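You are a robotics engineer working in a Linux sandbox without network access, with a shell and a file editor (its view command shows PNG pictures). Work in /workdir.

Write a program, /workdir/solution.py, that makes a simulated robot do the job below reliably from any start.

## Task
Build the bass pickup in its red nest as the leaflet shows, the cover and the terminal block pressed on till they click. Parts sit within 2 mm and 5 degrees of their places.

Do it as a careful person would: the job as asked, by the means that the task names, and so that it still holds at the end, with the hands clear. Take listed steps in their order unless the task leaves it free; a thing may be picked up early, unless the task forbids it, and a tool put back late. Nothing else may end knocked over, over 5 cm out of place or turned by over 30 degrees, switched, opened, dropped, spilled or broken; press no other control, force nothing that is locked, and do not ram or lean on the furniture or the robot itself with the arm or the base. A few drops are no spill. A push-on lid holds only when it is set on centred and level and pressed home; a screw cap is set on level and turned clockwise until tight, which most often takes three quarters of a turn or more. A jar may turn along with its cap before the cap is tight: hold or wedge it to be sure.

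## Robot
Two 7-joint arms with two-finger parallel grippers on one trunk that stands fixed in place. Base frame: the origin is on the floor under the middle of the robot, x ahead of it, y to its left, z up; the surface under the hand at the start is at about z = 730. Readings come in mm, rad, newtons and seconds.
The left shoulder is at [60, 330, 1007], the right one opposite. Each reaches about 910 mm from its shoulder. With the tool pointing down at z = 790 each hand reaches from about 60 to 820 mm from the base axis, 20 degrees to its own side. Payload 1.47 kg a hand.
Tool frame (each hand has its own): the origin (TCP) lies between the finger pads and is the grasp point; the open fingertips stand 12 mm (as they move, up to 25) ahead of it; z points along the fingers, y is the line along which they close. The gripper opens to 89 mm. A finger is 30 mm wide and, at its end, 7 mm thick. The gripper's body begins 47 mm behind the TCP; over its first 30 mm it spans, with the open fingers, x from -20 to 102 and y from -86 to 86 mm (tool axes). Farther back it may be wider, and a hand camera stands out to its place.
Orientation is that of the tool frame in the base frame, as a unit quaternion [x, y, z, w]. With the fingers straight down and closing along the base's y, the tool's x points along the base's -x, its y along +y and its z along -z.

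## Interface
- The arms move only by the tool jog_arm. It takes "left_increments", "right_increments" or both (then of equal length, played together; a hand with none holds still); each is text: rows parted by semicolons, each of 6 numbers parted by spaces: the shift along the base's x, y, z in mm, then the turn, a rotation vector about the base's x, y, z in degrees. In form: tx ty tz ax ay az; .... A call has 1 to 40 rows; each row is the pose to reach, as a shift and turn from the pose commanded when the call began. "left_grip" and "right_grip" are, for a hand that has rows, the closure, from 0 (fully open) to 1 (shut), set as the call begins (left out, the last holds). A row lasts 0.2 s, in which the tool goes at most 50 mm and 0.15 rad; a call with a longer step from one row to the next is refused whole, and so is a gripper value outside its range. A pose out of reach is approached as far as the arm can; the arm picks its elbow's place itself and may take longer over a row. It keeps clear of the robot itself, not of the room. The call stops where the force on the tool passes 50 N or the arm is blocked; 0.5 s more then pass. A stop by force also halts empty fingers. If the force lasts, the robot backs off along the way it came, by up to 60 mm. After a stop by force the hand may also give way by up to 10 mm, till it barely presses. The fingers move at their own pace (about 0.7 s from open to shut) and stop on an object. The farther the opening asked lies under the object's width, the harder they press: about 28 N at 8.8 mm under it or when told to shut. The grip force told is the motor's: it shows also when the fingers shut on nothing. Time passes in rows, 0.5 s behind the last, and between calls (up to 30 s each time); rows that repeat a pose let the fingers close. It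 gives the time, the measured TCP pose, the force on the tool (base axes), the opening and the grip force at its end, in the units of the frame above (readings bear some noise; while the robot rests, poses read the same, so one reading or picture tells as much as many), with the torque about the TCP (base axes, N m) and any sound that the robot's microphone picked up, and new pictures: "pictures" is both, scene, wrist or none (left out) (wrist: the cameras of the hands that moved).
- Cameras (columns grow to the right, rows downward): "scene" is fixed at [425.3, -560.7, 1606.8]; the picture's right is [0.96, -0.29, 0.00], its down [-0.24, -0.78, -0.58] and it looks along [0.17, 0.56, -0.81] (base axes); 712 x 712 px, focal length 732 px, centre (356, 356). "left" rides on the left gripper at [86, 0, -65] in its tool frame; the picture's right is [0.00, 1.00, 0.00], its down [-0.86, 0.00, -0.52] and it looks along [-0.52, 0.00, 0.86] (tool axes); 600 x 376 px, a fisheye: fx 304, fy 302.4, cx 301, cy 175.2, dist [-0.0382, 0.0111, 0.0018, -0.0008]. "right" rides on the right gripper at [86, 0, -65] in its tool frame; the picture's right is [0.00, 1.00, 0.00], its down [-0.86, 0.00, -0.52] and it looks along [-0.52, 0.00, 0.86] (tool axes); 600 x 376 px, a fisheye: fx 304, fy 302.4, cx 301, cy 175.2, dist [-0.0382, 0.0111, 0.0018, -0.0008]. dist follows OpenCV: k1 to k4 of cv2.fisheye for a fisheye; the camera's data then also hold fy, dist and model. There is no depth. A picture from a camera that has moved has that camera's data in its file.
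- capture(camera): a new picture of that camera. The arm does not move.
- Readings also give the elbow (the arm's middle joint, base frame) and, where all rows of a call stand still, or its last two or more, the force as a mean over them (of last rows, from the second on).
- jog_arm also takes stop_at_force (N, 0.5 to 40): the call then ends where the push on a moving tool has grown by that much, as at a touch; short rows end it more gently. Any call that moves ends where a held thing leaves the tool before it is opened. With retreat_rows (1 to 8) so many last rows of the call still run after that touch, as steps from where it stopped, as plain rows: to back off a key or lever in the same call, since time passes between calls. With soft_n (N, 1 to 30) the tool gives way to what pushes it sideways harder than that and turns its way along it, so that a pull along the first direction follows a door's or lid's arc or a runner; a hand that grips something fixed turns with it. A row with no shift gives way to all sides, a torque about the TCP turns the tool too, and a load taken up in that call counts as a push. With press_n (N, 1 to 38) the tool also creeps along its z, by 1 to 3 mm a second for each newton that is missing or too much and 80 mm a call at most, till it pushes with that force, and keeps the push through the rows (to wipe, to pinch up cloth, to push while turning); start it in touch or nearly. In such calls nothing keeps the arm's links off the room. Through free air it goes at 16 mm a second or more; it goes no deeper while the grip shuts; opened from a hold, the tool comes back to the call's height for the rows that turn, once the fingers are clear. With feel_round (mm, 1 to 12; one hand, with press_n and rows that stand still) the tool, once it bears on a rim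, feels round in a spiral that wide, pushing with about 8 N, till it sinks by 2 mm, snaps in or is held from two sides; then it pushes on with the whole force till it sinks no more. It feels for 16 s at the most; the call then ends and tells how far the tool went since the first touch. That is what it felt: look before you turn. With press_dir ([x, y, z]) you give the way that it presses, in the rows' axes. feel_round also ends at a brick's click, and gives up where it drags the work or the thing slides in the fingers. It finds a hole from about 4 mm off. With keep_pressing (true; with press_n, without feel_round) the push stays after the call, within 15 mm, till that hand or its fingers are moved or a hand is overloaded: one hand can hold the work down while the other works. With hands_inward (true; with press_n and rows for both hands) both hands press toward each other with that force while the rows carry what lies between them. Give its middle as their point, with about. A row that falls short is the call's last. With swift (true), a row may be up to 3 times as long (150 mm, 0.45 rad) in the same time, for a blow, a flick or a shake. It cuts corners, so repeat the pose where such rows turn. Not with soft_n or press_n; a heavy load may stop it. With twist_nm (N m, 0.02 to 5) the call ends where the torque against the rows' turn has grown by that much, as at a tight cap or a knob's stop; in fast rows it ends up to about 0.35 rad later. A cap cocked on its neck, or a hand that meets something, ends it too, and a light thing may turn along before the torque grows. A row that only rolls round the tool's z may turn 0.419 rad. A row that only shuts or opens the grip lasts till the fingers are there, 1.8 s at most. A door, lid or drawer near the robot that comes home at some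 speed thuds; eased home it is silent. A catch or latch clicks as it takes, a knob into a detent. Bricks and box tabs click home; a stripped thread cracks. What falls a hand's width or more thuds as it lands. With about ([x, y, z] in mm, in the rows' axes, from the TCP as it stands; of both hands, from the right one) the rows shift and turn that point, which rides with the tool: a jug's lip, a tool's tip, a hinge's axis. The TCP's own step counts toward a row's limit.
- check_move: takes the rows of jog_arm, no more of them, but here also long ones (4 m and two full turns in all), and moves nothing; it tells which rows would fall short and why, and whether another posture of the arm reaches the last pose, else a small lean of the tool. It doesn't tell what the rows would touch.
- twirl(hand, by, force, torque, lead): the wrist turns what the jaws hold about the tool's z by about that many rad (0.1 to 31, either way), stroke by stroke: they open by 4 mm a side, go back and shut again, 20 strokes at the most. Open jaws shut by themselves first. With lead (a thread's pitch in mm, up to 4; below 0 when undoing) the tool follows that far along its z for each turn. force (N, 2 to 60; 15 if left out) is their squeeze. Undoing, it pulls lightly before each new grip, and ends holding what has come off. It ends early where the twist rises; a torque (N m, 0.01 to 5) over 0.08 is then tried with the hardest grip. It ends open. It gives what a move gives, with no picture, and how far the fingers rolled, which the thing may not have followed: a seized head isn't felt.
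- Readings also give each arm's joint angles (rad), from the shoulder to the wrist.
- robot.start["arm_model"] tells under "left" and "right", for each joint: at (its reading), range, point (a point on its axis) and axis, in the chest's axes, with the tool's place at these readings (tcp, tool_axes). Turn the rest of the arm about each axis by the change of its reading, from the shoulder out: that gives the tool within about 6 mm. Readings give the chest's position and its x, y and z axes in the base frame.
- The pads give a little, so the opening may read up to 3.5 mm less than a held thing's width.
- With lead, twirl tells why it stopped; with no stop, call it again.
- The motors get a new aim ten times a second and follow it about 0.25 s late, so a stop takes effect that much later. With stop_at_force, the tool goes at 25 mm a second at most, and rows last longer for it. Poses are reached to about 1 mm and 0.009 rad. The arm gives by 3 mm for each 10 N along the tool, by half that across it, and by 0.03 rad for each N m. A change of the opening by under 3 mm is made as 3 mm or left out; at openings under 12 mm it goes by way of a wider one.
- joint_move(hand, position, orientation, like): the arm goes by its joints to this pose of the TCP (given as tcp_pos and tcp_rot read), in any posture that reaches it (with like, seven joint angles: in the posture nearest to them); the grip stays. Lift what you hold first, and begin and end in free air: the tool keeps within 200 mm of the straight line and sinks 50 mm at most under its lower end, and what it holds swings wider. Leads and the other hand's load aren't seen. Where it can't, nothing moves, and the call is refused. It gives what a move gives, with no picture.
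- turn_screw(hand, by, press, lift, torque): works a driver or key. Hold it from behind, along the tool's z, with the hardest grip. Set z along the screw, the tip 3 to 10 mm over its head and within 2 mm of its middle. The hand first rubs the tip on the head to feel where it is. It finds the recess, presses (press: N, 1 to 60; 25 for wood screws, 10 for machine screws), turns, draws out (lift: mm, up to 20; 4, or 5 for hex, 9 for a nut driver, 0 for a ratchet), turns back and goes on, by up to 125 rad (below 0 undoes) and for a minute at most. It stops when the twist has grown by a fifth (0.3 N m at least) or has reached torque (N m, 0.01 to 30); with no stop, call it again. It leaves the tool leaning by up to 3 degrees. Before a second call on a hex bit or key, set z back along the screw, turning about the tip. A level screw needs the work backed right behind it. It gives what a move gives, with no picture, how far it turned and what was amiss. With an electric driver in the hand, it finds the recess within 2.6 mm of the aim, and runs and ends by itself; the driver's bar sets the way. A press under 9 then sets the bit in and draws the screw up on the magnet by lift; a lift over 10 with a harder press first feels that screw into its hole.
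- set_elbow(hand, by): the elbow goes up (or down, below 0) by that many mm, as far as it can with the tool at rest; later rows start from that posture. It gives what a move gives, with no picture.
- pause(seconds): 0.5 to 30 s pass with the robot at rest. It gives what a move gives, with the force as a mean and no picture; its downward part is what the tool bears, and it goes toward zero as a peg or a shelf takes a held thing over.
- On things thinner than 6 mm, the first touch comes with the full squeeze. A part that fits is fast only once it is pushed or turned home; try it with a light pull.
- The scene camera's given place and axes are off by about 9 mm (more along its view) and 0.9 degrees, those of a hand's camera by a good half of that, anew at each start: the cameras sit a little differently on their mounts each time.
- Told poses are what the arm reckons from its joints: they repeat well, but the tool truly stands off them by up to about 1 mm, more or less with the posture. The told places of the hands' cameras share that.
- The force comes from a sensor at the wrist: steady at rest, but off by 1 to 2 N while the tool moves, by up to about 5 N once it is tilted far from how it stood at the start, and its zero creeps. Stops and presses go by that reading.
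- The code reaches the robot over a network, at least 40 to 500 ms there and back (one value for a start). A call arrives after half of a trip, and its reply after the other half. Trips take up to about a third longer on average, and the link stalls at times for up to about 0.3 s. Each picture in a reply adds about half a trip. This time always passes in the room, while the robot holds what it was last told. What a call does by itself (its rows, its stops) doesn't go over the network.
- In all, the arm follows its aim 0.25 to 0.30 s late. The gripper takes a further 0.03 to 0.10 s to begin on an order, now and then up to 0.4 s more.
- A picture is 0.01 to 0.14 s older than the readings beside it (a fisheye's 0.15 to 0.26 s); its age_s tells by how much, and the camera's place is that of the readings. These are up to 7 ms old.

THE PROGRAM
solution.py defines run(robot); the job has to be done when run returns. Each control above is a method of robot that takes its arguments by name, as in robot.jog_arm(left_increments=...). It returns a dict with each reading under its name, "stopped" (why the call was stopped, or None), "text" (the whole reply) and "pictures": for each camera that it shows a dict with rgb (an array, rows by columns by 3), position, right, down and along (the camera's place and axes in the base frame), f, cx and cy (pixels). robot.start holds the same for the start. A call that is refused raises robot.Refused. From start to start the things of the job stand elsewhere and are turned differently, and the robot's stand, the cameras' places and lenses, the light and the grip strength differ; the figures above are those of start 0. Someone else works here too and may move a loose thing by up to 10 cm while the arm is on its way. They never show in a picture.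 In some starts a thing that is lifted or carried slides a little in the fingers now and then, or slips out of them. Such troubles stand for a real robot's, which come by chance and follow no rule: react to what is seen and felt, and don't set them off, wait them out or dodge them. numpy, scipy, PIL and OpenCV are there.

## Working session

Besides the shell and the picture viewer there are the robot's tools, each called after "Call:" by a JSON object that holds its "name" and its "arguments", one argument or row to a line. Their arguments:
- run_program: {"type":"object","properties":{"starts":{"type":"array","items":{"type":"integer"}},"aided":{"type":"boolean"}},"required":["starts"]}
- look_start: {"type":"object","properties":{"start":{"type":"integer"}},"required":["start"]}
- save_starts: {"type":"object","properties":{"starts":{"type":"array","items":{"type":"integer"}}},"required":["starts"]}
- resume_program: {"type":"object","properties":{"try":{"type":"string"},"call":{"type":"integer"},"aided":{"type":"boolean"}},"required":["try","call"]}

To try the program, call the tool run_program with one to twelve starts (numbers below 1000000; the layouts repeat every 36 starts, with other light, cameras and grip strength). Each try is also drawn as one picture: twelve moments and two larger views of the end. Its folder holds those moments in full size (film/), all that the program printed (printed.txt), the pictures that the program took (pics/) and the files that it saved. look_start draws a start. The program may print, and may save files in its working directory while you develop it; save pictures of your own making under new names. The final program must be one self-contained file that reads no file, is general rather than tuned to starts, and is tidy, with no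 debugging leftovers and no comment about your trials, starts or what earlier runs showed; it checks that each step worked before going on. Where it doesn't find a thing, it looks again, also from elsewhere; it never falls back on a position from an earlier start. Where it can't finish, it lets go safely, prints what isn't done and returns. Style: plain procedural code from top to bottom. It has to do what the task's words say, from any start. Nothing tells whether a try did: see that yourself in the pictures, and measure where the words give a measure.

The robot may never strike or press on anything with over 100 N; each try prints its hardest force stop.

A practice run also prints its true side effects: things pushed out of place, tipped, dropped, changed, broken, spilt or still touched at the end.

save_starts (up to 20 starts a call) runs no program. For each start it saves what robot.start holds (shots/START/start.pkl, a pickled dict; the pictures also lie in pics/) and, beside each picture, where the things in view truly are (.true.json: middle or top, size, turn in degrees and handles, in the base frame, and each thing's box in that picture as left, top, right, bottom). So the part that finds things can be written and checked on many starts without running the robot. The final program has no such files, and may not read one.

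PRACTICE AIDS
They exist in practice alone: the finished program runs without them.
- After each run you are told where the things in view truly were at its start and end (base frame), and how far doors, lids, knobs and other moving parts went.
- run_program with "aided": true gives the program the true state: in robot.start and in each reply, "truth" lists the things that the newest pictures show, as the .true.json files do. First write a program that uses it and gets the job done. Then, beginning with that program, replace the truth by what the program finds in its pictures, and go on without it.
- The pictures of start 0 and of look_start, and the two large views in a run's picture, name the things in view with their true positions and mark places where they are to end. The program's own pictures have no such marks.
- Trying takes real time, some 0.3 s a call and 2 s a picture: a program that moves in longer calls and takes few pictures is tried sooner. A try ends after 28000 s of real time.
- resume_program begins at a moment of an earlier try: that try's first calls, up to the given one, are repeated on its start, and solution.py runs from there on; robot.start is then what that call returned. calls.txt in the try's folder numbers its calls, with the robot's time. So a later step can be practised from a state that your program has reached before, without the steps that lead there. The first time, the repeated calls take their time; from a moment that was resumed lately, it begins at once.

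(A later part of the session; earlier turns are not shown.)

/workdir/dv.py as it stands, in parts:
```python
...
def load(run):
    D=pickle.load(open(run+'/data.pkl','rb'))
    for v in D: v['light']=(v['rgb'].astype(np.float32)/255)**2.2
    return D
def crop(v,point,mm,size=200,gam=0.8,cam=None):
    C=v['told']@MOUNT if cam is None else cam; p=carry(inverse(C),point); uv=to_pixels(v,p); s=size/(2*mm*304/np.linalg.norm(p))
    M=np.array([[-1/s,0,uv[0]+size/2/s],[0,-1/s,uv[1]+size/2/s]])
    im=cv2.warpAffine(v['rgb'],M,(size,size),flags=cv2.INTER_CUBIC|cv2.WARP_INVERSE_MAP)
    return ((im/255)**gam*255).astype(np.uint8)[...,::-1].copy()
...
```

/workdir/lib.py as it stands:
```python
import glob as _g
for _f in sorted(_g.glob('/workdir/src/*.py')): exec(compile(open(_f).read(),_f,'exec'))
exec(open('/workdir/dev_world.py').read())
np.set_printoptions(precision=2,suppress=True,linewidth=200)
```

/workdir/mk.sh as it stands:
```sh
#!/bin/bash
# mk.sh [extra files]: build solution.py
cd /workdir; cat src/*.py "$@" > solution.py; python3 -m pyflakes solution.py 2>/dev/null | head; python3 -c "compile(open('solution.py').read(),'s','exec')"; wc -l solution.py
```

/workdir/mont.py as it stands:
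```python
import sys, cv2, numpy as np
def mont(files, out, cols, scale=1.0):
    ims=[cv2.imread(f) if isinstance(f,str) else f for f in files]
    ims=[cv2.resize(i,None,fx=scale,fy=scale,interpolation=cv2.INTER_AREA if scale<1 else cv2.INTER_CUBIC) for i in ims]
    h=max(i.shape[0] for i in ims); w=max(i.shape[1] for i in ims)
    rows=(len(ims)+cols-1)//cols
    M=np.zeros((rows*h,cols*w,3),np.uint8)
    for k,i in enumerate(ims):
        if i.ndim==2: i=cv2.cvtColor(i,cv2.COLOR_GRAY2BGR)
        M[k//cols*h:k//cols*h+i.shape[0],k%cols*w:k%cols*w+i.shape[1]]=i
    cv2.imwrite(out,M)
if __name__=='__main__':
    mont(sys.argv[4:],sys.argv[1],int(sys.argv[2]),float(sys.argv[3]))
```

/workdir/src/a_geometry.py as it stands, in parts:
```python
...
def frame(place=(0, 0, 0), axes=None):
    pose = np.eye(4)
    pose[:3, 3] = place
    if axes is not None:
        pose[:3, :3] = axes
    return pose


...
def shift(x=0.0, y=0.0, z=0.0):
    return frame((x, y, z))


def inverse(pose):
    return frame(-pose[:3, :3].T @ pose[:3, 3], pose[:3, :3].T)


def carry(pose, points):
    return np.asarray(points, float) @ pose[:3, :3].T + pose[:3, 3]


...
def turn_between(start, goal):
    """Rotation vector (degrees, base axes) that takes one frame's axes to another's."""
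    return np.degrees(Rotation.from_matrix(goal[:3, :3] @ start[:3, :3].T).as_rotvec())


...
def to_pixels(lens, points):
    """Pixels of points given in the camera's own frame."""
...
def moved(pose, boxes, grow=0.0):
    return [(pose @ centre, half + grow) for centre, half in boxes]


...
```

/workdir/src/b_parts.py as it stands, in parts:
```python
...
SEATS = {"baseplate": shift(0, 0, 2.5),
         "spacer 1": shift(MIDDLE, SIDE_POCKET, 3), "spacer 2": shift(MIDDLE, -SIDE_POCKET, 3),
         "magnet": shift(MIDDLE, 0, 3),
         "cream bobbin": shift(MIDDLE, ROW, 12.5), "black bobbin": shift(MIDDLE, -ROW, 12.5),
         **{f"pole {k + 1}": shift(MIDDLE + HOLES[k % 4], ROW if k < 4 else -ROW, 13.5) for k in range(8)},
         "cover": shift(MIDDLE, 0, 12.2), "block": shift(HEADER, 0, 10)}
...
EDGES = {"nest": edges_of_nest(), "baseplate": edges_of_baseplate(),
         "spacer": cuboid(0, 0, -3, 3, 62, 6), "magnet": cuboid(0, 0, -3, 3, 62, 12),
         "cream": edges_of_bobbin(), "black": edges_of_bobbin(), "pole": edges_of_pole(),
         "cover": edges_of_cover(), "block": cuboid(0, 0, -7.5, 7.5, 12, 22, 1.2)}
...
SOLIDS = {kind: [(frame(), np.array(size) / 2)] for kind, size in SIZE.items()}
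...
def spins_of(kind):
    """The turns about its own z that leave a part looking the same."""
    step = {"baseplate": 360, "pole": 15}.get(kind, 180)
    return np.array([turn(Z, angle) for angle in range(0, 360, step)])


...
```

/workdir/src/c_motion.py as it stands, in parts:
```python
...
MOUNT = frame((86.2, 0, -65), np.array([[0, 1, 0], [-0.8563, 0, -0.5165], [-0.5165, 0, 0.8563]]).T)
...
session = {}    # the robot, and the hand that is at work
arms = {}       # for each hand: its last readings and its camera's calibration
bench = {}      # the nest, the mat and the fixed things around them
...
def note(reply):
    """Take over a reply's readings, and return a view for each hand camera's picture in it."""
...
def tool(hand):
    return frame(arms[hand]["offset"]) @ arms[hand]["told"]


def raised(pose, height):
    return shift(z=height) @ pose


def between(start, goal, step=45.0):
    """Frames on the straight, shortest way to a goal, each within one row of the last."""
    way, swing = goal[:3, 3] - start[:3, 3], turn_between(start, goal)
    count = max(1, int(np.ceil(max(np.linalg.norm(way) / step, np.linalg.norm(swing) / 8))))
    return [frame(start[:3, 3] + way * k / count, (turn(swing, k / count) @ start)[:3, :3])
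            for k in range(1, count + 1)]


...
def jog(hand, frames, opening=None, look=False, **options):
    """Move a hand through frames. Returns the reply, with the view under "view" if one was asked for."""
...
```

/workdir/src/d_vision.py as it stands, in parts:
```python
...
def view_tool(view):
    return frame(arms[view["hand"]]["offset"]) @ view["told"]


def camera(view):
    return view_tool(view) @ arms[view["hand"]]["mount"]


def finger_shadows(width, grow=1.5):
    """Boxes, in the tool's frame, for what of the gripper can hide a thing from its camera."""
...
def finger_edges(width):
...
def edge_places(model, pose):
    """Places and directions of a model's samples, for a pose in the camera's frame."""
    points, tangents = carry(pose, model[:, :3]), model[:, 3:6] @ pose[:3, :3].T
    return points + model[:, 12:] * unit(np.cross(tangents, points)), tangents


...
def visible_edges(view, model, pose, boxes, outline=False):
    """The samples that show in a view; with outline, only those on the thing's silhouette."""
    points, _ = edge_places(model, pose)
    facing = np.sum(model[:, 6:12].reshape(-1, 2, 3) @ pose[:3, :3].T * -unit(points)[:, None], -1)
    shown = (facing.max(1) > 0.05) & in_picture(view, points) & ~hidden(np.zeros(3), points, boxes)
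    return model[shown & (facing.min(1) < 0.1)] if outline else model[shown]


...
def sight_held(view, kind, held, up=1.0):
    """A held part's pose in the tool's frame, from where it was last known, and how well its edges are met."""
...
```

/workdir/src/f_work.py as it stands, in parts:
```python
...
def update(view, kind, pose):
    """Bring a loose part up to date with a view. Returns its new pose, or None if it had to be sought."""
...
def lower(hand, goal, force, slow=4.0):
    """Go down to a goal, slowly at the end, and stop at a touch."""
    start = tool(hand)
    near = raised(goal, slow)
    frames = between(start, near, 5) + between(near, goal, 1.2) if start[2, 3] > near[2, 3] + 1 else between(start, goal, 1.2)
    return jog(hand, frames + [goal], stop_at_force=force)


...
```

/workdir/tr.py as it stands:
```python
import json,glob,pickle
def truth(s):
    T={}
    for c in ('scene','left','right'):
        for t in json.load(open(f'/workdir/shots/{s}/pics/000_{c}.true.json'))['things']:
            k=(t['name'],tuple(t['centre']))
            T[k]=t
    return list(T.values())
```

View /workdir/v/a.png

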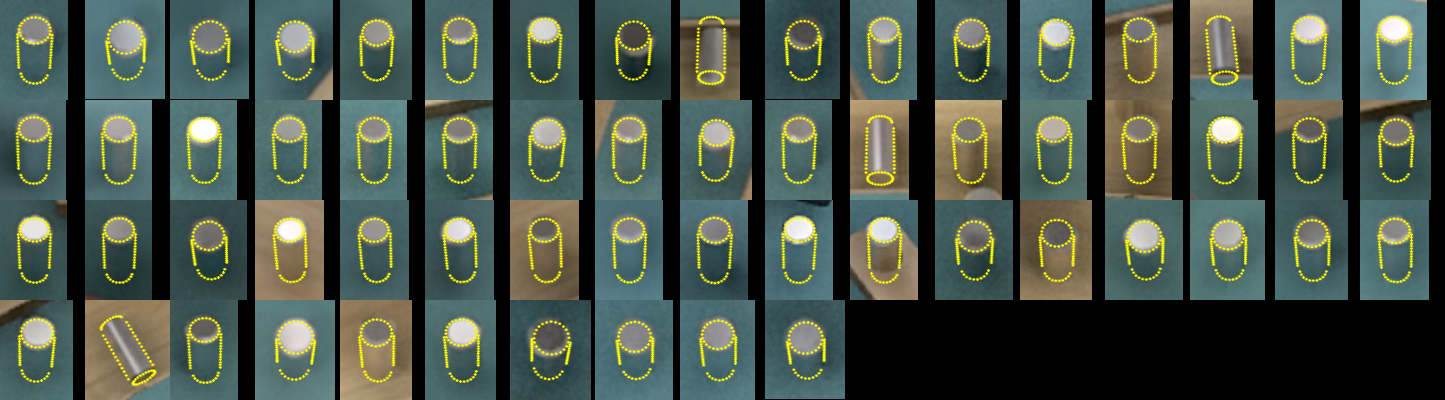

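```bash
cd /workdir && cat runs/010_start122/pics/010_right.json | head -c 600; cat > lg.py <<'EOF'
# replay helpers for logged runs
exec(open('/workdir/dv.py').read())
import json,copy
_idx={}
def pic_file(run,v):
    if run not in _idx:
        _idx[run]=[(f[:-5]+'.png',json.load(open(f))) for f in sorted(glob.glob(run+'/pics/*.json')) if 'true' not in f and 'scene' not in f]
    p=(v['told']@MOUNT)[:3,3]
    c=[(np.linalg.norm(np.array(j['position'])-p),f) for f,j in _idx[run] if v['hand'] in f]
    return min(c)[1]
def fill(run,v):
    if isinstance(v,dict) and 'told' in v and 'fx' in v:
        v=dict(v); v['rgb']=cv2.imread(pic_file(run,v))[...,::-1].copy(); v['light']=(v['rgb'].astype(np.float32)/255)**2.2
        return v
    if isinstance(v,list) and v and isinstance(v[0],dict): return [fill(run,x) for x in v]
    return v
def getlog(run): return pickle.load(open(run+'/log.pkl','rb'))
def restore(run,e):
    a,b,l,f,args=copy.deepcopy(e['state'])
    for d,s in ((arms,a),(bench,b),(loose,l),(fitted,f)): d.clear(); d.update(s)
    return [fill(run,x) for x in args]
def rundir(n,s): return '/workdir/runs/%03d_start%d'%(n,s)
def show(ims,cols,name='a'): mont(ims,'/workdir/v/%s.png'%name,cols)
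EOF
cat > t13.py <<'EOF'
exec(open('/workdir/lg.py').read())
run=rundir(10,122); L=getlog(run)
V=restore(run,L[0])[0]
ims=[crop(v,bench['nest'][:3,3],100,600,0.7) for v in V[-4:]]
e=[e for e in L if e['fn']=='sight_fitted'][0]; a=restore(run,e); ims.append(crop(a[0],bench['nest'][:3,3],100,600,0.7))
e=[e for e in L if e['fn']=='sight_seat'][1]; a=restore(run,e); ims.append(crop(a[0],bench['nest'][:3,3],100,600,0.7))
show(ims,3)
EOF
python3 t13.py
```

```text
{"position": [619.4, -290.2, 1044.9], "right": [1.0, 0.0027, 0.0033], "down": [0.0017, -0.9602, 0.2793], "along": [0.0039, -0.2793, -0.9602], "f": 304.0, "cx": 301.0, "cy": 175.2, "fy": 302.4, "dist": [-0.0382, 0.0111, 0.0018, -0.0008], "model": "fisheye", "age_s": 0.197}
```

View /workdir/v/a.png

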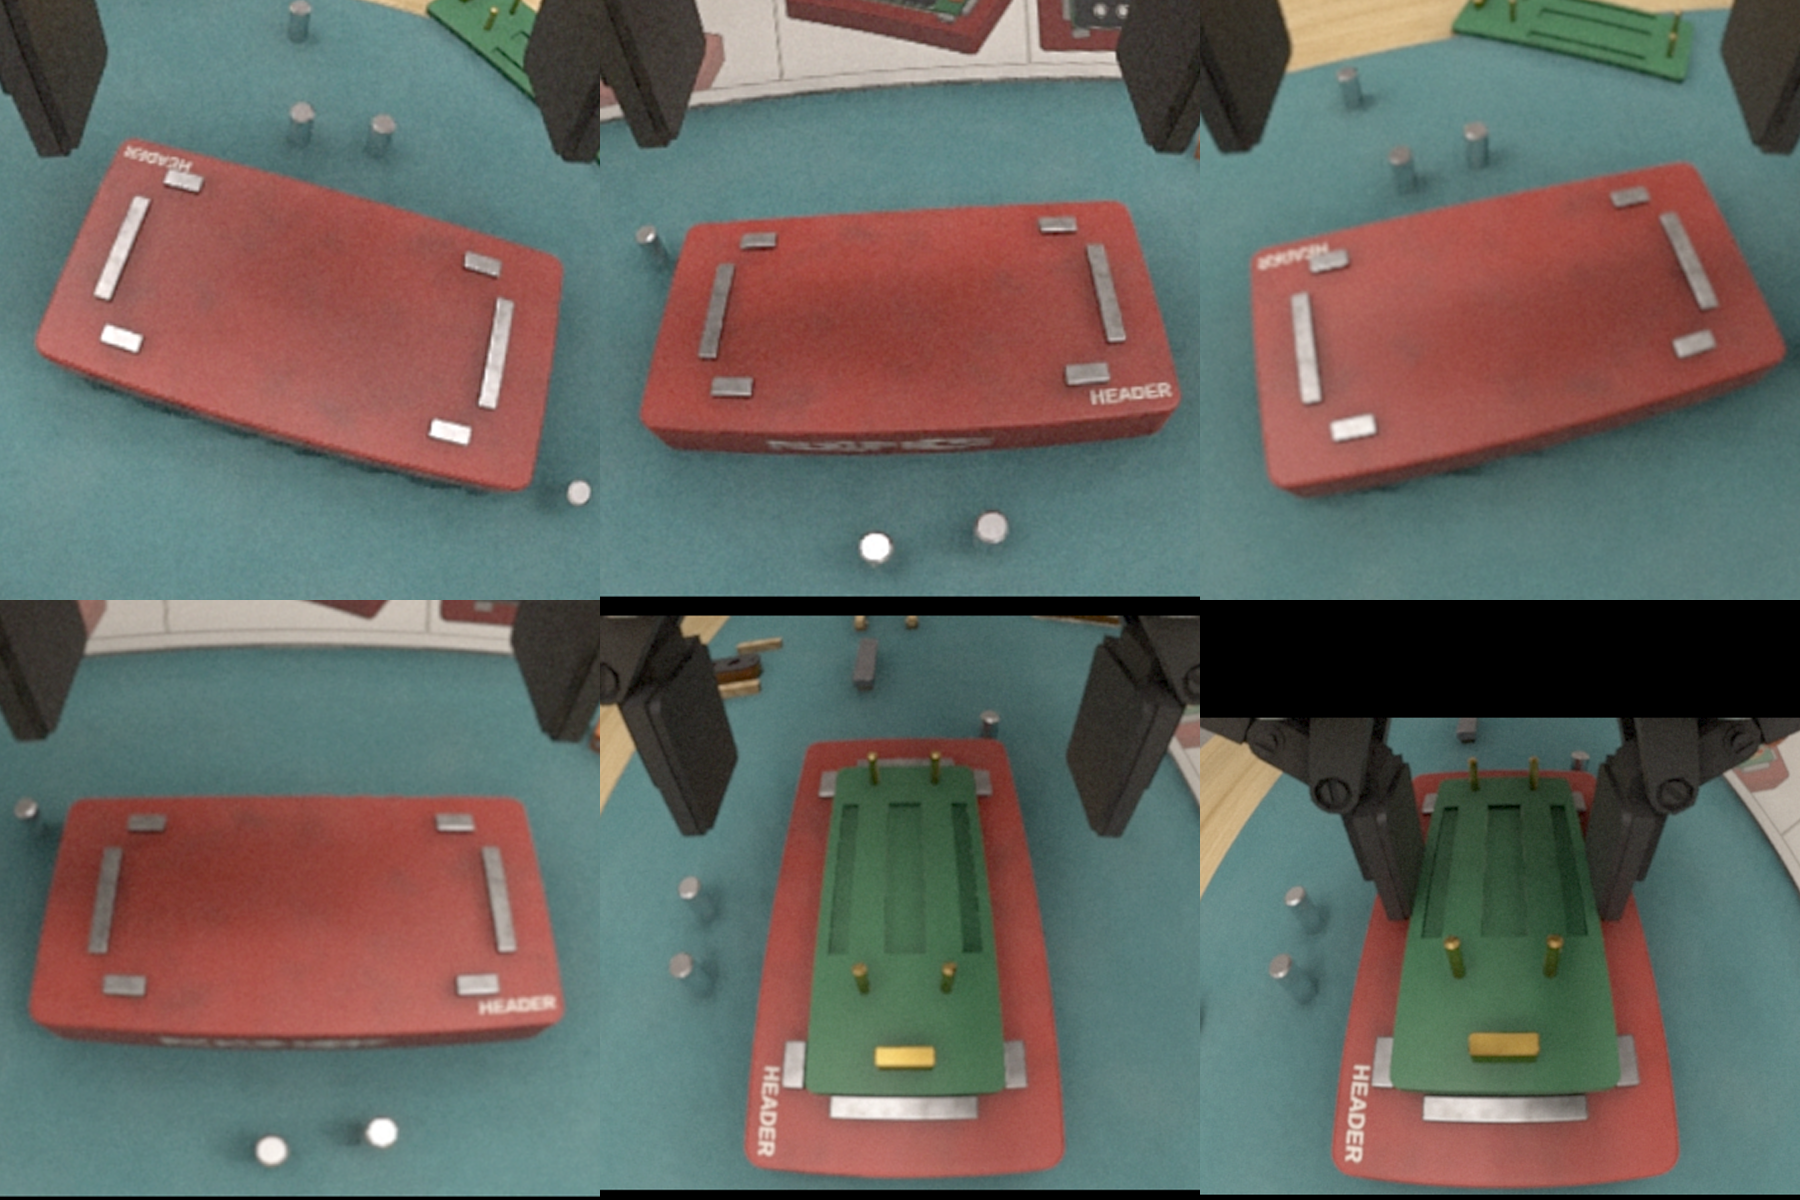

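```bash
cd /workdir && sed -n '261,336p' runs/010_start122/printed.txt | cut -c1-150 | grep -v '   !' | awk '/sight_held/{h=$0; next} /sight_seat/{n++; if(n%3==1) print substr(h,8) " |" substr($0,25); next} {print}' ; cat > t13.py <<'EOF'
exec(open('/workdir/lg.py').read())
run=rundir(10,122); L=getlog(run)
ims=[]
E=[e for e in L if e['fn']=='sight_held' and e['state'][4][1]=='pole']
last=None
for e in E:
    n=len(e['state'][3])
    if n==last: continue
    last=n
    E2=[x for x in E if len(x['state'][3])==n][1]
    a=restore(run,E2); v=a[0]
    P=view_tool(v)@E2['result'][0]
    im=crop(v,P[:3,3]-Z*8,30,400,0.7)
    ims.append(im)
show(ims,4)
EOF
python3 t13.py
```

```text
 404.6 c214 examine pole #214 [ 519.97 -259.69  750.47] d[-1.53 -0.69  0.01] lean 0
 410.4 c217 lower left [-0.17  0.65  0.8 ] F [-0.4  0.2  0.3]
 413.2 c219 take pole right tilt 7 cost 2.8 drop 3.2 open 19 seat True w 9.2 
c220 sight_held #220 [ 0.92 -0.06 -0.05 -0.01 -0.14 -0.  ] 0.40 |  d[-0.04 -1.4   0.18 -0.04 -0.53 -0.32] err [-0.49  0.71 26.59 -0.5  -0.2   0.49]
c223 sight_held #223 [-0.31  0.    0.29  0.    0.22  0.  ] 0.58 |  d[-0.14 -1.23  0.45 -0.26 -0.67 -0.35] err [-0.33  0.17 19.69 -0.23  0.23  0.01]
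 428.6 c226 lower left [-0.44 -0.24 18.03] F [-0.7 -0.1  1.2]
c228 sight_held #228 [-0.04  0.   -0.02  0.    0.02  0.  ] 0.62 |  d[ 0.01 -0.97  0.34 -0.22 -0.62 -0.33] err [ 0.09  0.61 20.05 -0.02 -0.19  0.01]
c231 sight_held #231 [-0.03 -0.01 -0.04  0.01 -0.    0.  ] 0.57 |  d[-0.4  -1.13  0.24 -0.16 -0.61 -0.28] err [-0.38  0.06 19.81  0.04 -0.11 -0.11]
 438.6 c233 lower left [ 0.08  0.34 18.05] F [-0.4  0.   1.9]
c236 sight_held #236 [ 0.03 -0.   -0.02  0.01 -0.01 -0.  ] 0.54 |  d[ 0.3  -0.85  0.44 -0.19 -0.51 -0.34] err [ 0.28  0.01 19.7   0.38 -0.16  0.42]
 447.1 c239 lower left [-0.37  0.69 17.73] F [-0.4 -0.5  1.7]
c241 sight_held #241 [ 0.    0.   -0.01  0.   -0.03 -0.  ] 0.58 |  d[-0.66 -1.09  0.17 -0.35 -0.66 -0.2 ] err [-0.27 -0.02 19.59 -0.22  0.16 -0.22]
c244 sight_held #244 [-0.03  0.01  0.06  0.    0.03 -0.  ] 0.56 |  d[-0.18 -1.13  0.26 -0.4  -0.67 -0.25] err [-0.19  0.06 19.5  -0.2   0.14 -0.16]
 457.0 c246 lower left [-0.36 -0.12 17.7 ] F [-0.5 -0.1  1.2]
c249 sight_held #249 [ 0.   -0.05 -0.01 -0.   -0.05 -0.  ] 0.49 |  d[-0.1  -1.1   0.2   0.12 -0.52 -0.21] err [-0.61 -0.05 19.41  0.24 -0.03 -0.21]
 466.9 c253 lower left [-0.24 -0.   17.79] F [-0.5  0.1  0.9]
c254 sight_held #254 [ 0.1  -0.   -0.06 -0.   -0.08 -0.  ] 0.47 |  d[-0.31 -1.04  0.37 -0.13 -0.85 -0.2 ] err [-0.84  0.67 19.37  0.07 -0.01  0.05]
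c257 sight_held #257 [-0.03  0.    0.06 -0.    0.02 -0.  ] 0.51 |  d[-0.24 -0.88  0.53 -0.01 -0.67 -0.28] err [ 0.52  0.8  19.73 -0.02 -0.48 -0.38]
 476.8 c260 lower left [ 0.72 -0.26 17.91] F [-0.6 -0.3  0.9]
 482.9 c264 sight_fitted pole 3 #264 [-0.01  0.03 -3.33  0.    0.    0.  ] 0.08
 482.9 c264 install pole 3 True ==========
```

View /workdir/v/a.png

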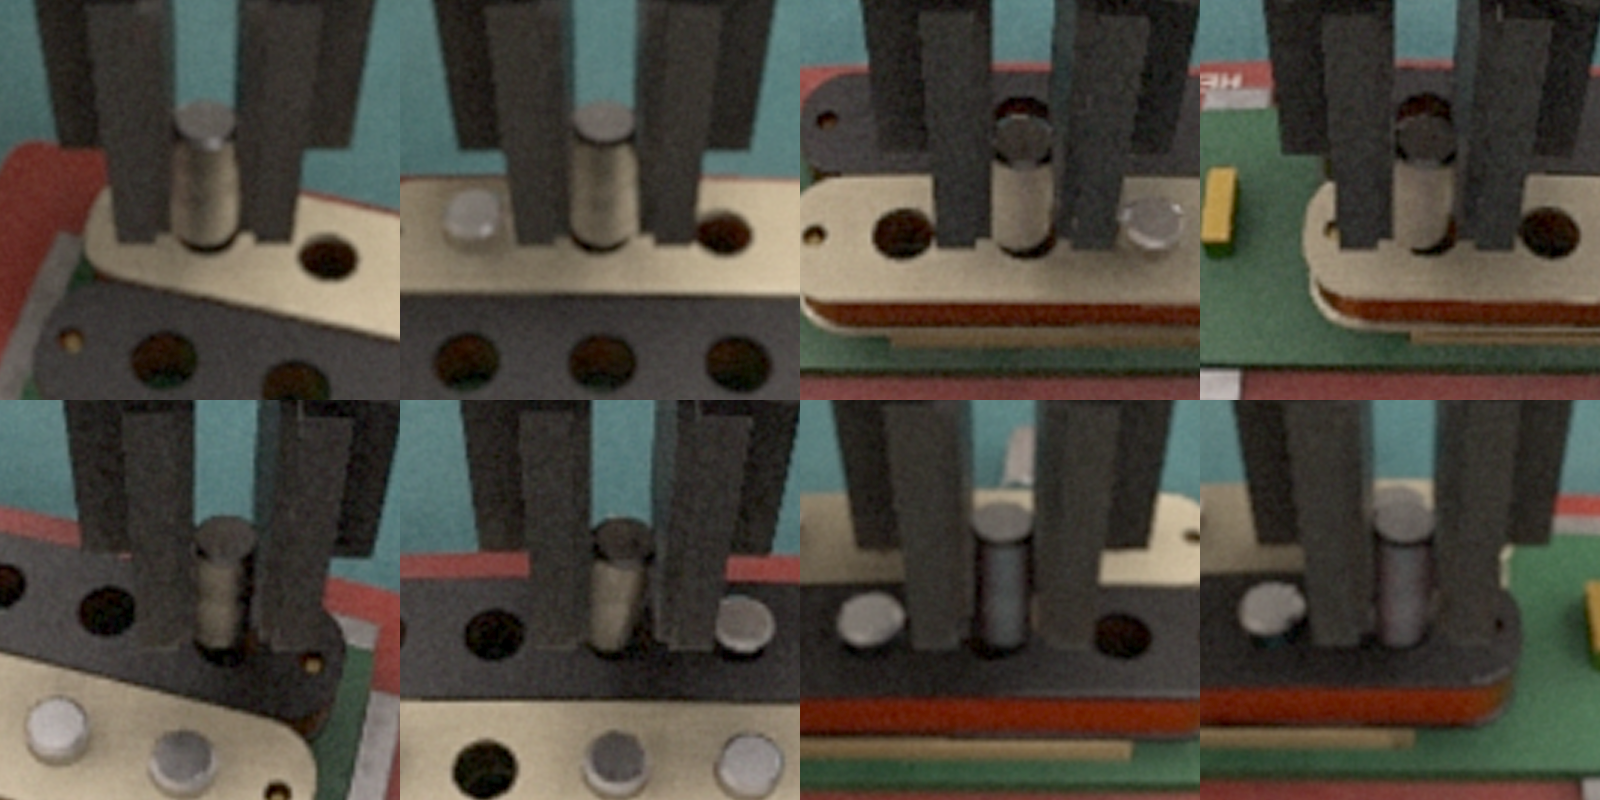

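```bash
cd /workdir && cat >> lg.py <<'EOF'
def overlay(v,point,mm,items,size=400,gam=0.7):
    """items: (model, pose, hiders, colour)"""
    C=camera(v); back=inverse(C); p=carry(back,point); uv=to_pixels(v,p); s=size/(2*mm*304/np.linalg.norm(p))
    im=crop(v,point,mm,size,gam,C)
    for model,pose,hid,col in items:
        P=back@pose
        m=model if hid is None else visible_edges(v,model,P,moved(back@view_tool(v),finger_shadows(v['width']))+moved(back,hid))
        if not len(m): continue
        for q in (uv-to_pixels(v,edge_places(m,P)[0]))*s+size/2:
            if np.abs(q).max()<3000: cv2.circle(im,(int(q[0]*8),int(q[1]*8)),9,col,-1,cv2.LINE_AA,3)
    return im
EOF
cat > t13.py <<'EOF'
exec(open('/workdir/lg.py').read())
run=rundir(10,122); L=getlog(run)
ims=[]
E=[e for e in L if e['fn']=='sight_held' and e['state'][4][1]=='pole']
last=None
for e in E:
    n=len(e['state'][3])
    if n==last: continue
    last=n
    E2=[x for x in E if len(x['state'][3])==n][1]
    S=L[[i for i,x in enumerate(L) if x is E2][0]+1]
    a=restore(run,E2); v=a[0]; name=S['state'][4][1]
    P=view_tool(v)@E2['result'][0]
    g='cream bobbin' if SEATS[name][1,3]>0 else 'black bobbin'
    B=S['result']@inverse(SEATS[name])@SEATS[g]
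    print(name,v['hand'],v['width'],E2['result'][0][:3,3])
    ims.append(overlay(v,P[:3,3]-Z*8,24,[(EDGES['pole'],P,[],(0,255,255)),(EDGES['cream'],B,moved(P,SOLIDS['pole']),(0,255,0)),(finger_edges(v['width']),view_tool(v),None,(255,0,255))]))
show(ims,4)
EOF
python3 t13.py
```

```text
pole 1 left 9.2 [-0.89  0.13 27.54]
pole 2 left 9.7 [-1.47  0.14 27.8 ]
pole 3 right 9.2 [-2.13 -0.07 30.04]
pole 4 right 9.7 [-1.56  0.24 29.07]
pole 5 right 9.2 [-1.78  0.11 29.5 ]
pole 6 right 9.7 [-1.55 -0.03 29.66]
pole 7 left 9.2 [-1.57 -0.05 27.96]
pole 8 left 9.7 [-1.05 -0.02 28.42]
```

View /workdir/v/a.png

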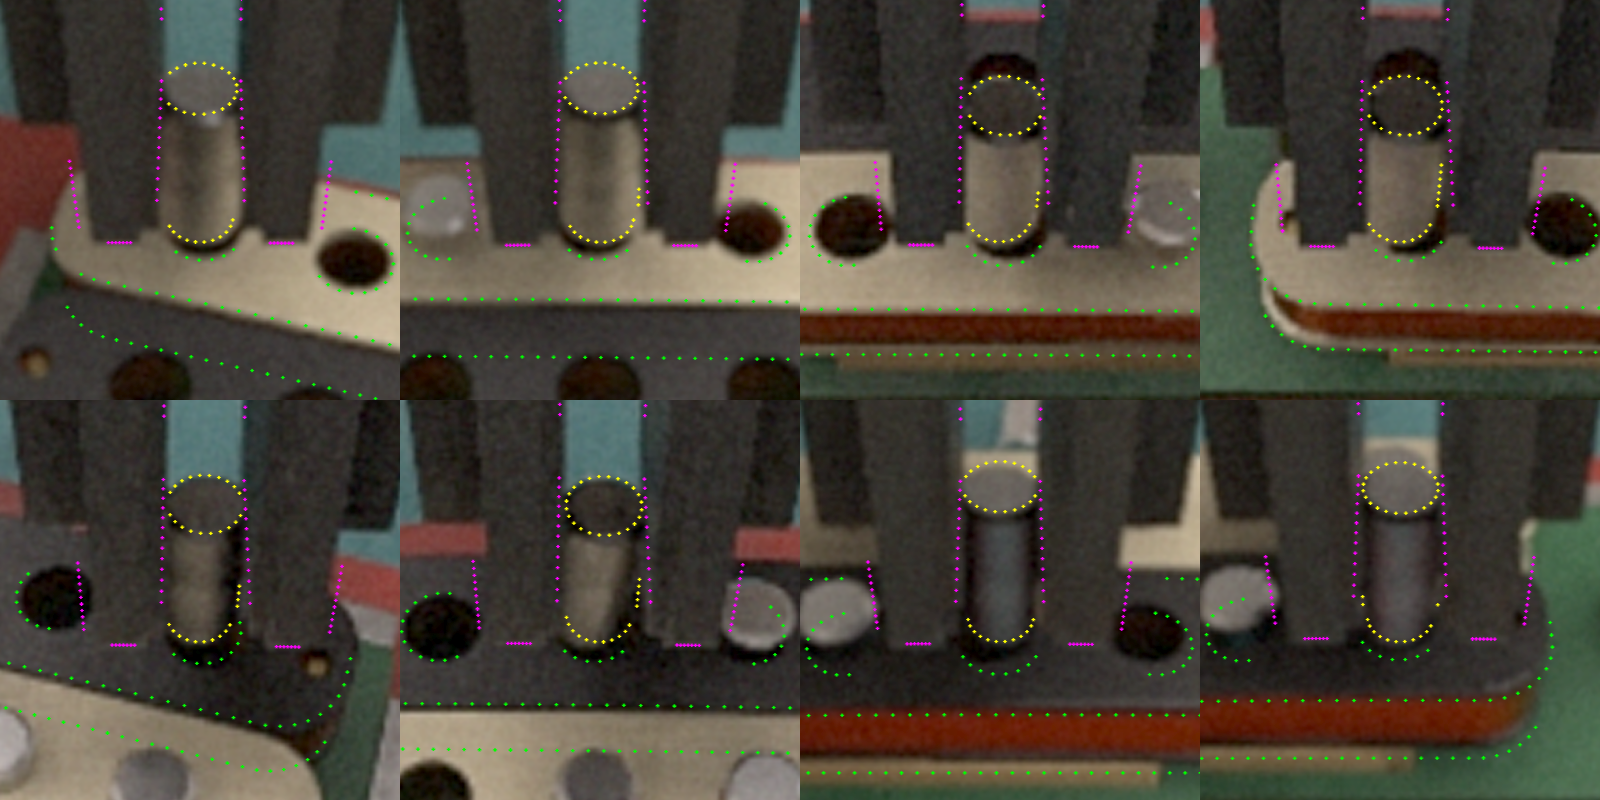

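```bash
cd /workdir && cat > mkstate.py <<'EOF'
# mkstate.py run start call-id  -> writes state.py holding the logged state nearest before that view id
import sys,base64,zlib
exec(open('/workdir/lg.py').read())
run=rundir(int(sys.argv[1]),int(sys.argv[2])); cid=int(sys.argv[3])
L=getlog(run)
E=[e for e in L if isinstance(e['state'][4][0],dict) and e['state'][4][0].get('id')==cid]
blob=base64.b64encode(zlib.compress(pickle.dumps([(e['fn'],e['state'],e['result']) for e in E]))).decode()
open('/workdir/state.py','w').write('\n\nimport pickle,base64,zlib\nSTATE=pickle.loads(zlib.decompress(base64.b64decode(%r)))\n'%blob+'''
def load_state(robot):
    for d,s in zip((arms,bench,loose,fitted),STATE[0][1]): d.clear(); d.update(s)
    session.update(robot=robot,failed=[],hand=STATE[0][1][4][0]['hand']); note(robot.start)
np.set_printoptions(precision=2, suppress=True, linewidth=200)
''')
print([e['fn'] for e in E])
EOF
python3 mkstate.py 10 122 184; cat > e2.py <<'EOF'
def spiral(radius,turns,n):
    t=np.arange(1,n+1)/n
    return [(radius*k*np.cos(2*np.pi*turns*k),radius*k*np.sin(2*np.pi*turns*k)) for k in t]
def run(robot):
    load_state(robot)
    h=session['hand']; out=open('exp.txt','w')
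    held=STATE[0][2][0]; seat=STATE[1][2]
    part=tool(h)@held
    seat=max(seat@spins_of('pole'),key=lambda p: np.sum(p[:3,:3]*part[:3,:3])); goal=seat@inverse(held)
    shown=set()
    for m in ('fr8','fr3','sp','spsoft'):
        for off in ((1.2,0),(0,-1.4),(-1.5,1.2),(1.5,1.8)):
            g=shift(*off)@goal
            jog(h,between(tool(h),raised(goal,22),3)+[raised(g,22)]*2)
            r=lower(h,raised(g,10),3,12)
            if 'stop' not in shown and r['stopped']: shown.add('stop'); print(r['stopped'],file=out)
            z0=(tool(h)-goal)[:3,3]; t0=r['time_s']; T=tool(h)
            if m[:2]=='fr': r=jog(h,[T]*2,press_n=float(m[2]),feel_round=3,press_dir=[0,0,-1])
            else:
                o={'soft_n':3} if m=='spsoft' else {}
                r=jog(h,[T]*2+[shift(*p)@T for p in spiral(2.8,3,38)],press_n=2.5,press_dir=[0,0,-1],**o)
            extra={k:v for k,v in r.items() if not any(w in k for w in ('left_','right_','chest','joints','text','pictures','view','truth','time_s'))}
            line='%s %s touch %s -> %s F %s %.1fs %s'%(m,off,z0,(tool(h)-goal)[:3,3],arms[h]['force'],r['time_s']-t0,extra)
            v=jog(h,between(tool(h),raised(tool(h),22-(tool(h)-goal)[2,3]),2),look=True)['view']
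            h2,_=sight_held(v,'pole',held); d=inverse(held)@h2
            print(line,'held',np.r_[d[:3,3],turn_between(frame(),d)],file=out,flush=True)
EOF
./mk.sh state.py e2.py
```

```text
['sight_held', 'sight_seat']
1535 solution.py
```

Call:
{"name": "resume_program", "arguments": {
  "try": "010_start122",
  "call": 184,
  "aided": true
}}

```text
start 122: the program ran to its end; ended at 561 s after 64 calls; force stops 0; side effects: pole piece is still touched; picture: runs/012_start122/film.png
truly, at the start (base frame, mm): pickup baseplate middle [489.0, 156.0, 750.0], turned -123.0 degrees; bar magnet middle [628.0, 265.0, 751.0], turned -90.0 degrees; maple spacer middle [618.0, 365.0, 751.0], turned -90.0 degrees; maple spacer middle [658.0, 365.0, 751.0], turned -90.0 degrees; black coil bobbin middle [505.0, 284.0, 746.0], turned -4.0 degrees; cream coil bobbin middle [809.0, 403.0, 746.0], turned 6.0 degrees; pole piece middle [721.0, -302.0, 751.0], turned -88.0 degrees; pole piece middle [577.0, 50.0, 751.0], turned 128.0 degrees; pole piece middle [694.0, -300.0, 751.0], turned -40.0 degrees; pole piece middle [519.0, 33.0, 751.0], turned -15.0 degrees; pole piece middle [694.0, 183.0, 751.0], turned -90.0 degrees; pole piece middle [483.0, -20.0, 751.0], turned -144.0 degrees; pole piece middle [572.0, 82.0, 751.0], turned -30.0 degrees; pole piece middle [521.0, -259.0, 751.0], turned -54.0 degrees; pickup cover middle [602.0, -298.0, 750.0], turned -130.0 degrees; terminal block middle [745.0, -80.0, 746.0], turned -33.0 degrees
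truly, at the end (base frame, mm): pickup baseplate middle [652.0, 73.0, 772.0], turned -90.0 degrees; bar magnet middle [652.0, 83.0, 768.0], turned -90.0 degrees; maple spacer middle [673.0, 83.0, 768.0], turned -90.0 degrees; maple spacer middle [633.0, 83.0, 768.0], turned -90.0 degrees; black coil bobbin middle [641.0, 83.0, 778.0], turned -90.0 degrees; cream coil bobbin middle [682.0, 87.0, 777.0], turned -65.0 degrees; pole piece middle [721.0, -302.0, 751.0], turned -88.0 degrees; pole piece middle [577.0, 50.0, 751.0], turned 128.0 degrees; pole piece middle [694.0, -300.0, 751.0], turned -40.0 degrees; pole piece middle [519.0, 33.0, 751.0], turned -15.0 degrees; pole piece middle [694.0, 183.0, 751.0], turned -90.0 degrees; pole piece middle [483.0, -20.0, 751.0], turned -144.0 degrees; pole piece middle [669.0, 114.0, 800.0], turned -105.0 degrees; pole piece middle [521.0, -259.0, 751.0], turned -54.0 degrees; pickup cover middle [602.0, -298.0, 750.0], turned -130.0 degrees; terminal block middle [745.0, -80.0, 746.0], turned -33.0 degrees
```

```bash
cd /workdir && cut -c1-520 runs/012_start122/exp.txt
```

```text
stopped in row 8 (left hand): the force on the tool changed by as much as was asked; the commanded pose now lies on the row's line, as far along as the tool got
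fr8 (1.2, 0) touch [ 0.6  -0.7  15.94] -> [1.1  0.2  2.74] F [-0.5  0.4  1.3] 3.3s {'stopped': 'stopped in row 2 (left hand): it sank and bears again, or is held from two sides; the commanded pose is now the measured one', 'the left tool went since the first touch': [-0.4, 0.5, -12.6], 'stopped in row 2 (left hand)': 'it sank and bears again, or is held from two sides; the commanded pose is now the measured one'} held [ 0.02 -0.07  0.08 -0.    0.15  0.  ]
fr8 (0, -1.4) touch [ 0.39 -1.97 16.67] -> [-0.51  0.43  2.77] F [ 0.  -0.5  1.3] 5.2s {'stopped': 'stopped in row 2 (left hand): it sank and bears again, or is held from two sides; the commanded pose is now the measured one', 'the left tool went since the first touch': [-1.3, 2.6, -13.5], 'stopped in row 2 (left hand)': 'it sank and bears again, or is held from two sides; the commanded pose is now the measured one'} held [ 0.09 -0.06  0.15 -0.    0.14 -0.  ]
fr8 (-1.5, 1.2) touch [-1.05  1.3  16.42] -> [-0.75  0.5   2.82] F [-0.2 -0.2  0.7] 3.2s {'stopped': 'stopped in row 2 (left hand): it sank and bears again, or is held from two sides; the commanded pose is now the measured one', 'the left tool went since the first touch': [-0.3, -0.8, -13.1], 'stopped in row 2 (left hand)': 'it sank and bears again, or is held from two sides; the commanded pose is now the measured one'} held [ 0.05  0.02  0.13 -0.01  0.19  0.  ]
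fr8 (1.5, 1.8) touch [ 1.32  0.98 16.3 ] -> [-0.28  0.18  2.8 ] F [ 0.  -0.5  0.8] 4.9s {'stopped': 'stopped in row 2 (left hand): it sank and bears again, or is held from two sides; the commanded pose is now the measured one', 'the left tool went since the first touch': [-2.1, -0.2, -13.1], 'stopped in row 2 (left hand)': 'it sank and bears again, or is held from two sides; the commanded pose is now the measured one'} held [ 0.22 -0.13  0.04 -0.    0.08 -0.  ]
fr3 (1.2, 0) touch [ 1.62 -0.77 16.38] -> [-0.78 -0.97  2.98] F [0.  0.1 0.7] 6.1s {'stopped': 'stopped in row 2 (left hand): it sank and bears again, or is held from two sides; the commanded pose is now the measured one', 'the left tool went since the first touch': [-2.6, -0.4, -13.3], 'stopped in row 2 (left hand)': 'it sank and bears again, or is held from two sides; the commanded pose is now the measured one'} held [ 0.31 -0.14 -0.02 -0.    0.04  0.  ]
fr3 (0, -1.4) touch [ 0.64 -1.59 16.54] -> [-1.46 -0.89  3.24] F [ 1.1 -0.5  0.8] 8.9s {'stopped': 'stopped in row 2 (left hand): it sank and bears again, or is held from two sides; the commanded pose is now the measured one', 'the left tool went since the first touch': [-1.4, 0.1, 0.1], 'stopped in row 2 (left hand)': 'it sank and bears again, or is held from two sides; the commanded pose is now the measured one'} held [ 0.13  0.05 -0.01 -0.01  0.11 -0.  ]
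fr3 (-1.5, 1.2) touch [-1.52  0.75 16.75] -> [-0.92 -0.95  2.95] F [0.  0.  1.2] 5.7s {'stopped': 'stopped in row 2 (left hand): it sank and bears again, or is held from two sides; the commanded pose is now the measured one', 'the left tool went since the first touch': [0.4, -1.8, -13.4], 'stopped in row 2 (left hand)': 'it sank and bears again, or is held from two sides; the commanded pose is now the measured one'} held [ 0.11  0.03 -0.02 -0.01  0.09  0.  ]
fr3 (1.5, 1.8) touch [ 1.67  1.64 16.27] -> [-0.33  0.64  2.87] F [-0.2 -0.3  0.7] 5.8s {'stopped': 'stopped in row 2 (left hand): it sank and bears again, or is held from two sides; the commanded pose is now the measured one', 'the left tool went since the first touch': [-2.2, -1.2, -13.3], 'stopped in row 2 (left hand)': 'it sank and bears again, or is held from two sides; the commanded pose is now the measured one'} held [ 0.11 -0.1   0.13  0.    0.16  0.  ]
sp (1.2, 0) touch [ 1.25 -0.03 16.53] -> [ 1.15 -0.93  6.13] F [-5.3  0.5  1.7] 8.7s {'stopped': None} held [-0.08  0.14  0.15 -0.01  0.22 -0.  ]
sp (0, -1.4) touch [ 0.1  -0.91 15.12] -> [ 0.9  -1.31  3.02] F [-5.2  1.7  2.5] 8.7s {'stopped': None} held [-0.08  0.12  0.21 -0.01  0.24 -0.  ]
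sp (-1.5, 1.2) touch [-1.37  0.71 16.59] -> [ 0.73  0.41 14.69] F [-1.  -1.2  0.2] 8.7s {'stopped': None} held [ 0.51 -0.02  0.1  -0.01  0.11  0.  ]
sp (1.5, 1.8) touch [ 1.98  1.52 16.36] -> [2.28 0.42 7.26] F [-5.  -1.3  1.7] 8.7s {'stopped': None} held [ 0.72 -0.02  0.08  0.    0.04  0.  ]
spsoft (1.2, 0) touch [ 1.58 -0.02 21.46] -> [ 4.88 -0.02 18.56] F [ 0.2 -0.4  0.1] 8.7s {'stopped': None} held [-0.67  0.08  0.3  -0.    0.21  0.  ]
spsoft (0, -1.4) touch [ 0.79 -1.73 16.39] -> [ 2.39 -1.53 16.49] F [-0.1 -0.3  1.2] 8.7s {'stopped': None} held [-0.52  0.12  0.2  -0.    0.16  0.  ]
spsoft (-1.5, 1.2) touch [-0.39  1.32 16.52] -> [ 1.31  1.42 16.32] F [ 0.3 -1.2  2.3] 8.7s {'stopped': None} held [ 0.69  0.08  0.04 -0.    0.04 -0.  ]
spsoft (1.5, 1.8) touch [ 1.63  1.56 16.35] -> [ 3.93  0.76 16.35] F [ 0.  -1.4  2.2] 8.7s {'stopped': None} held [ 0.85  0.01  0.11  0.01 -0.02  0.  ]
```

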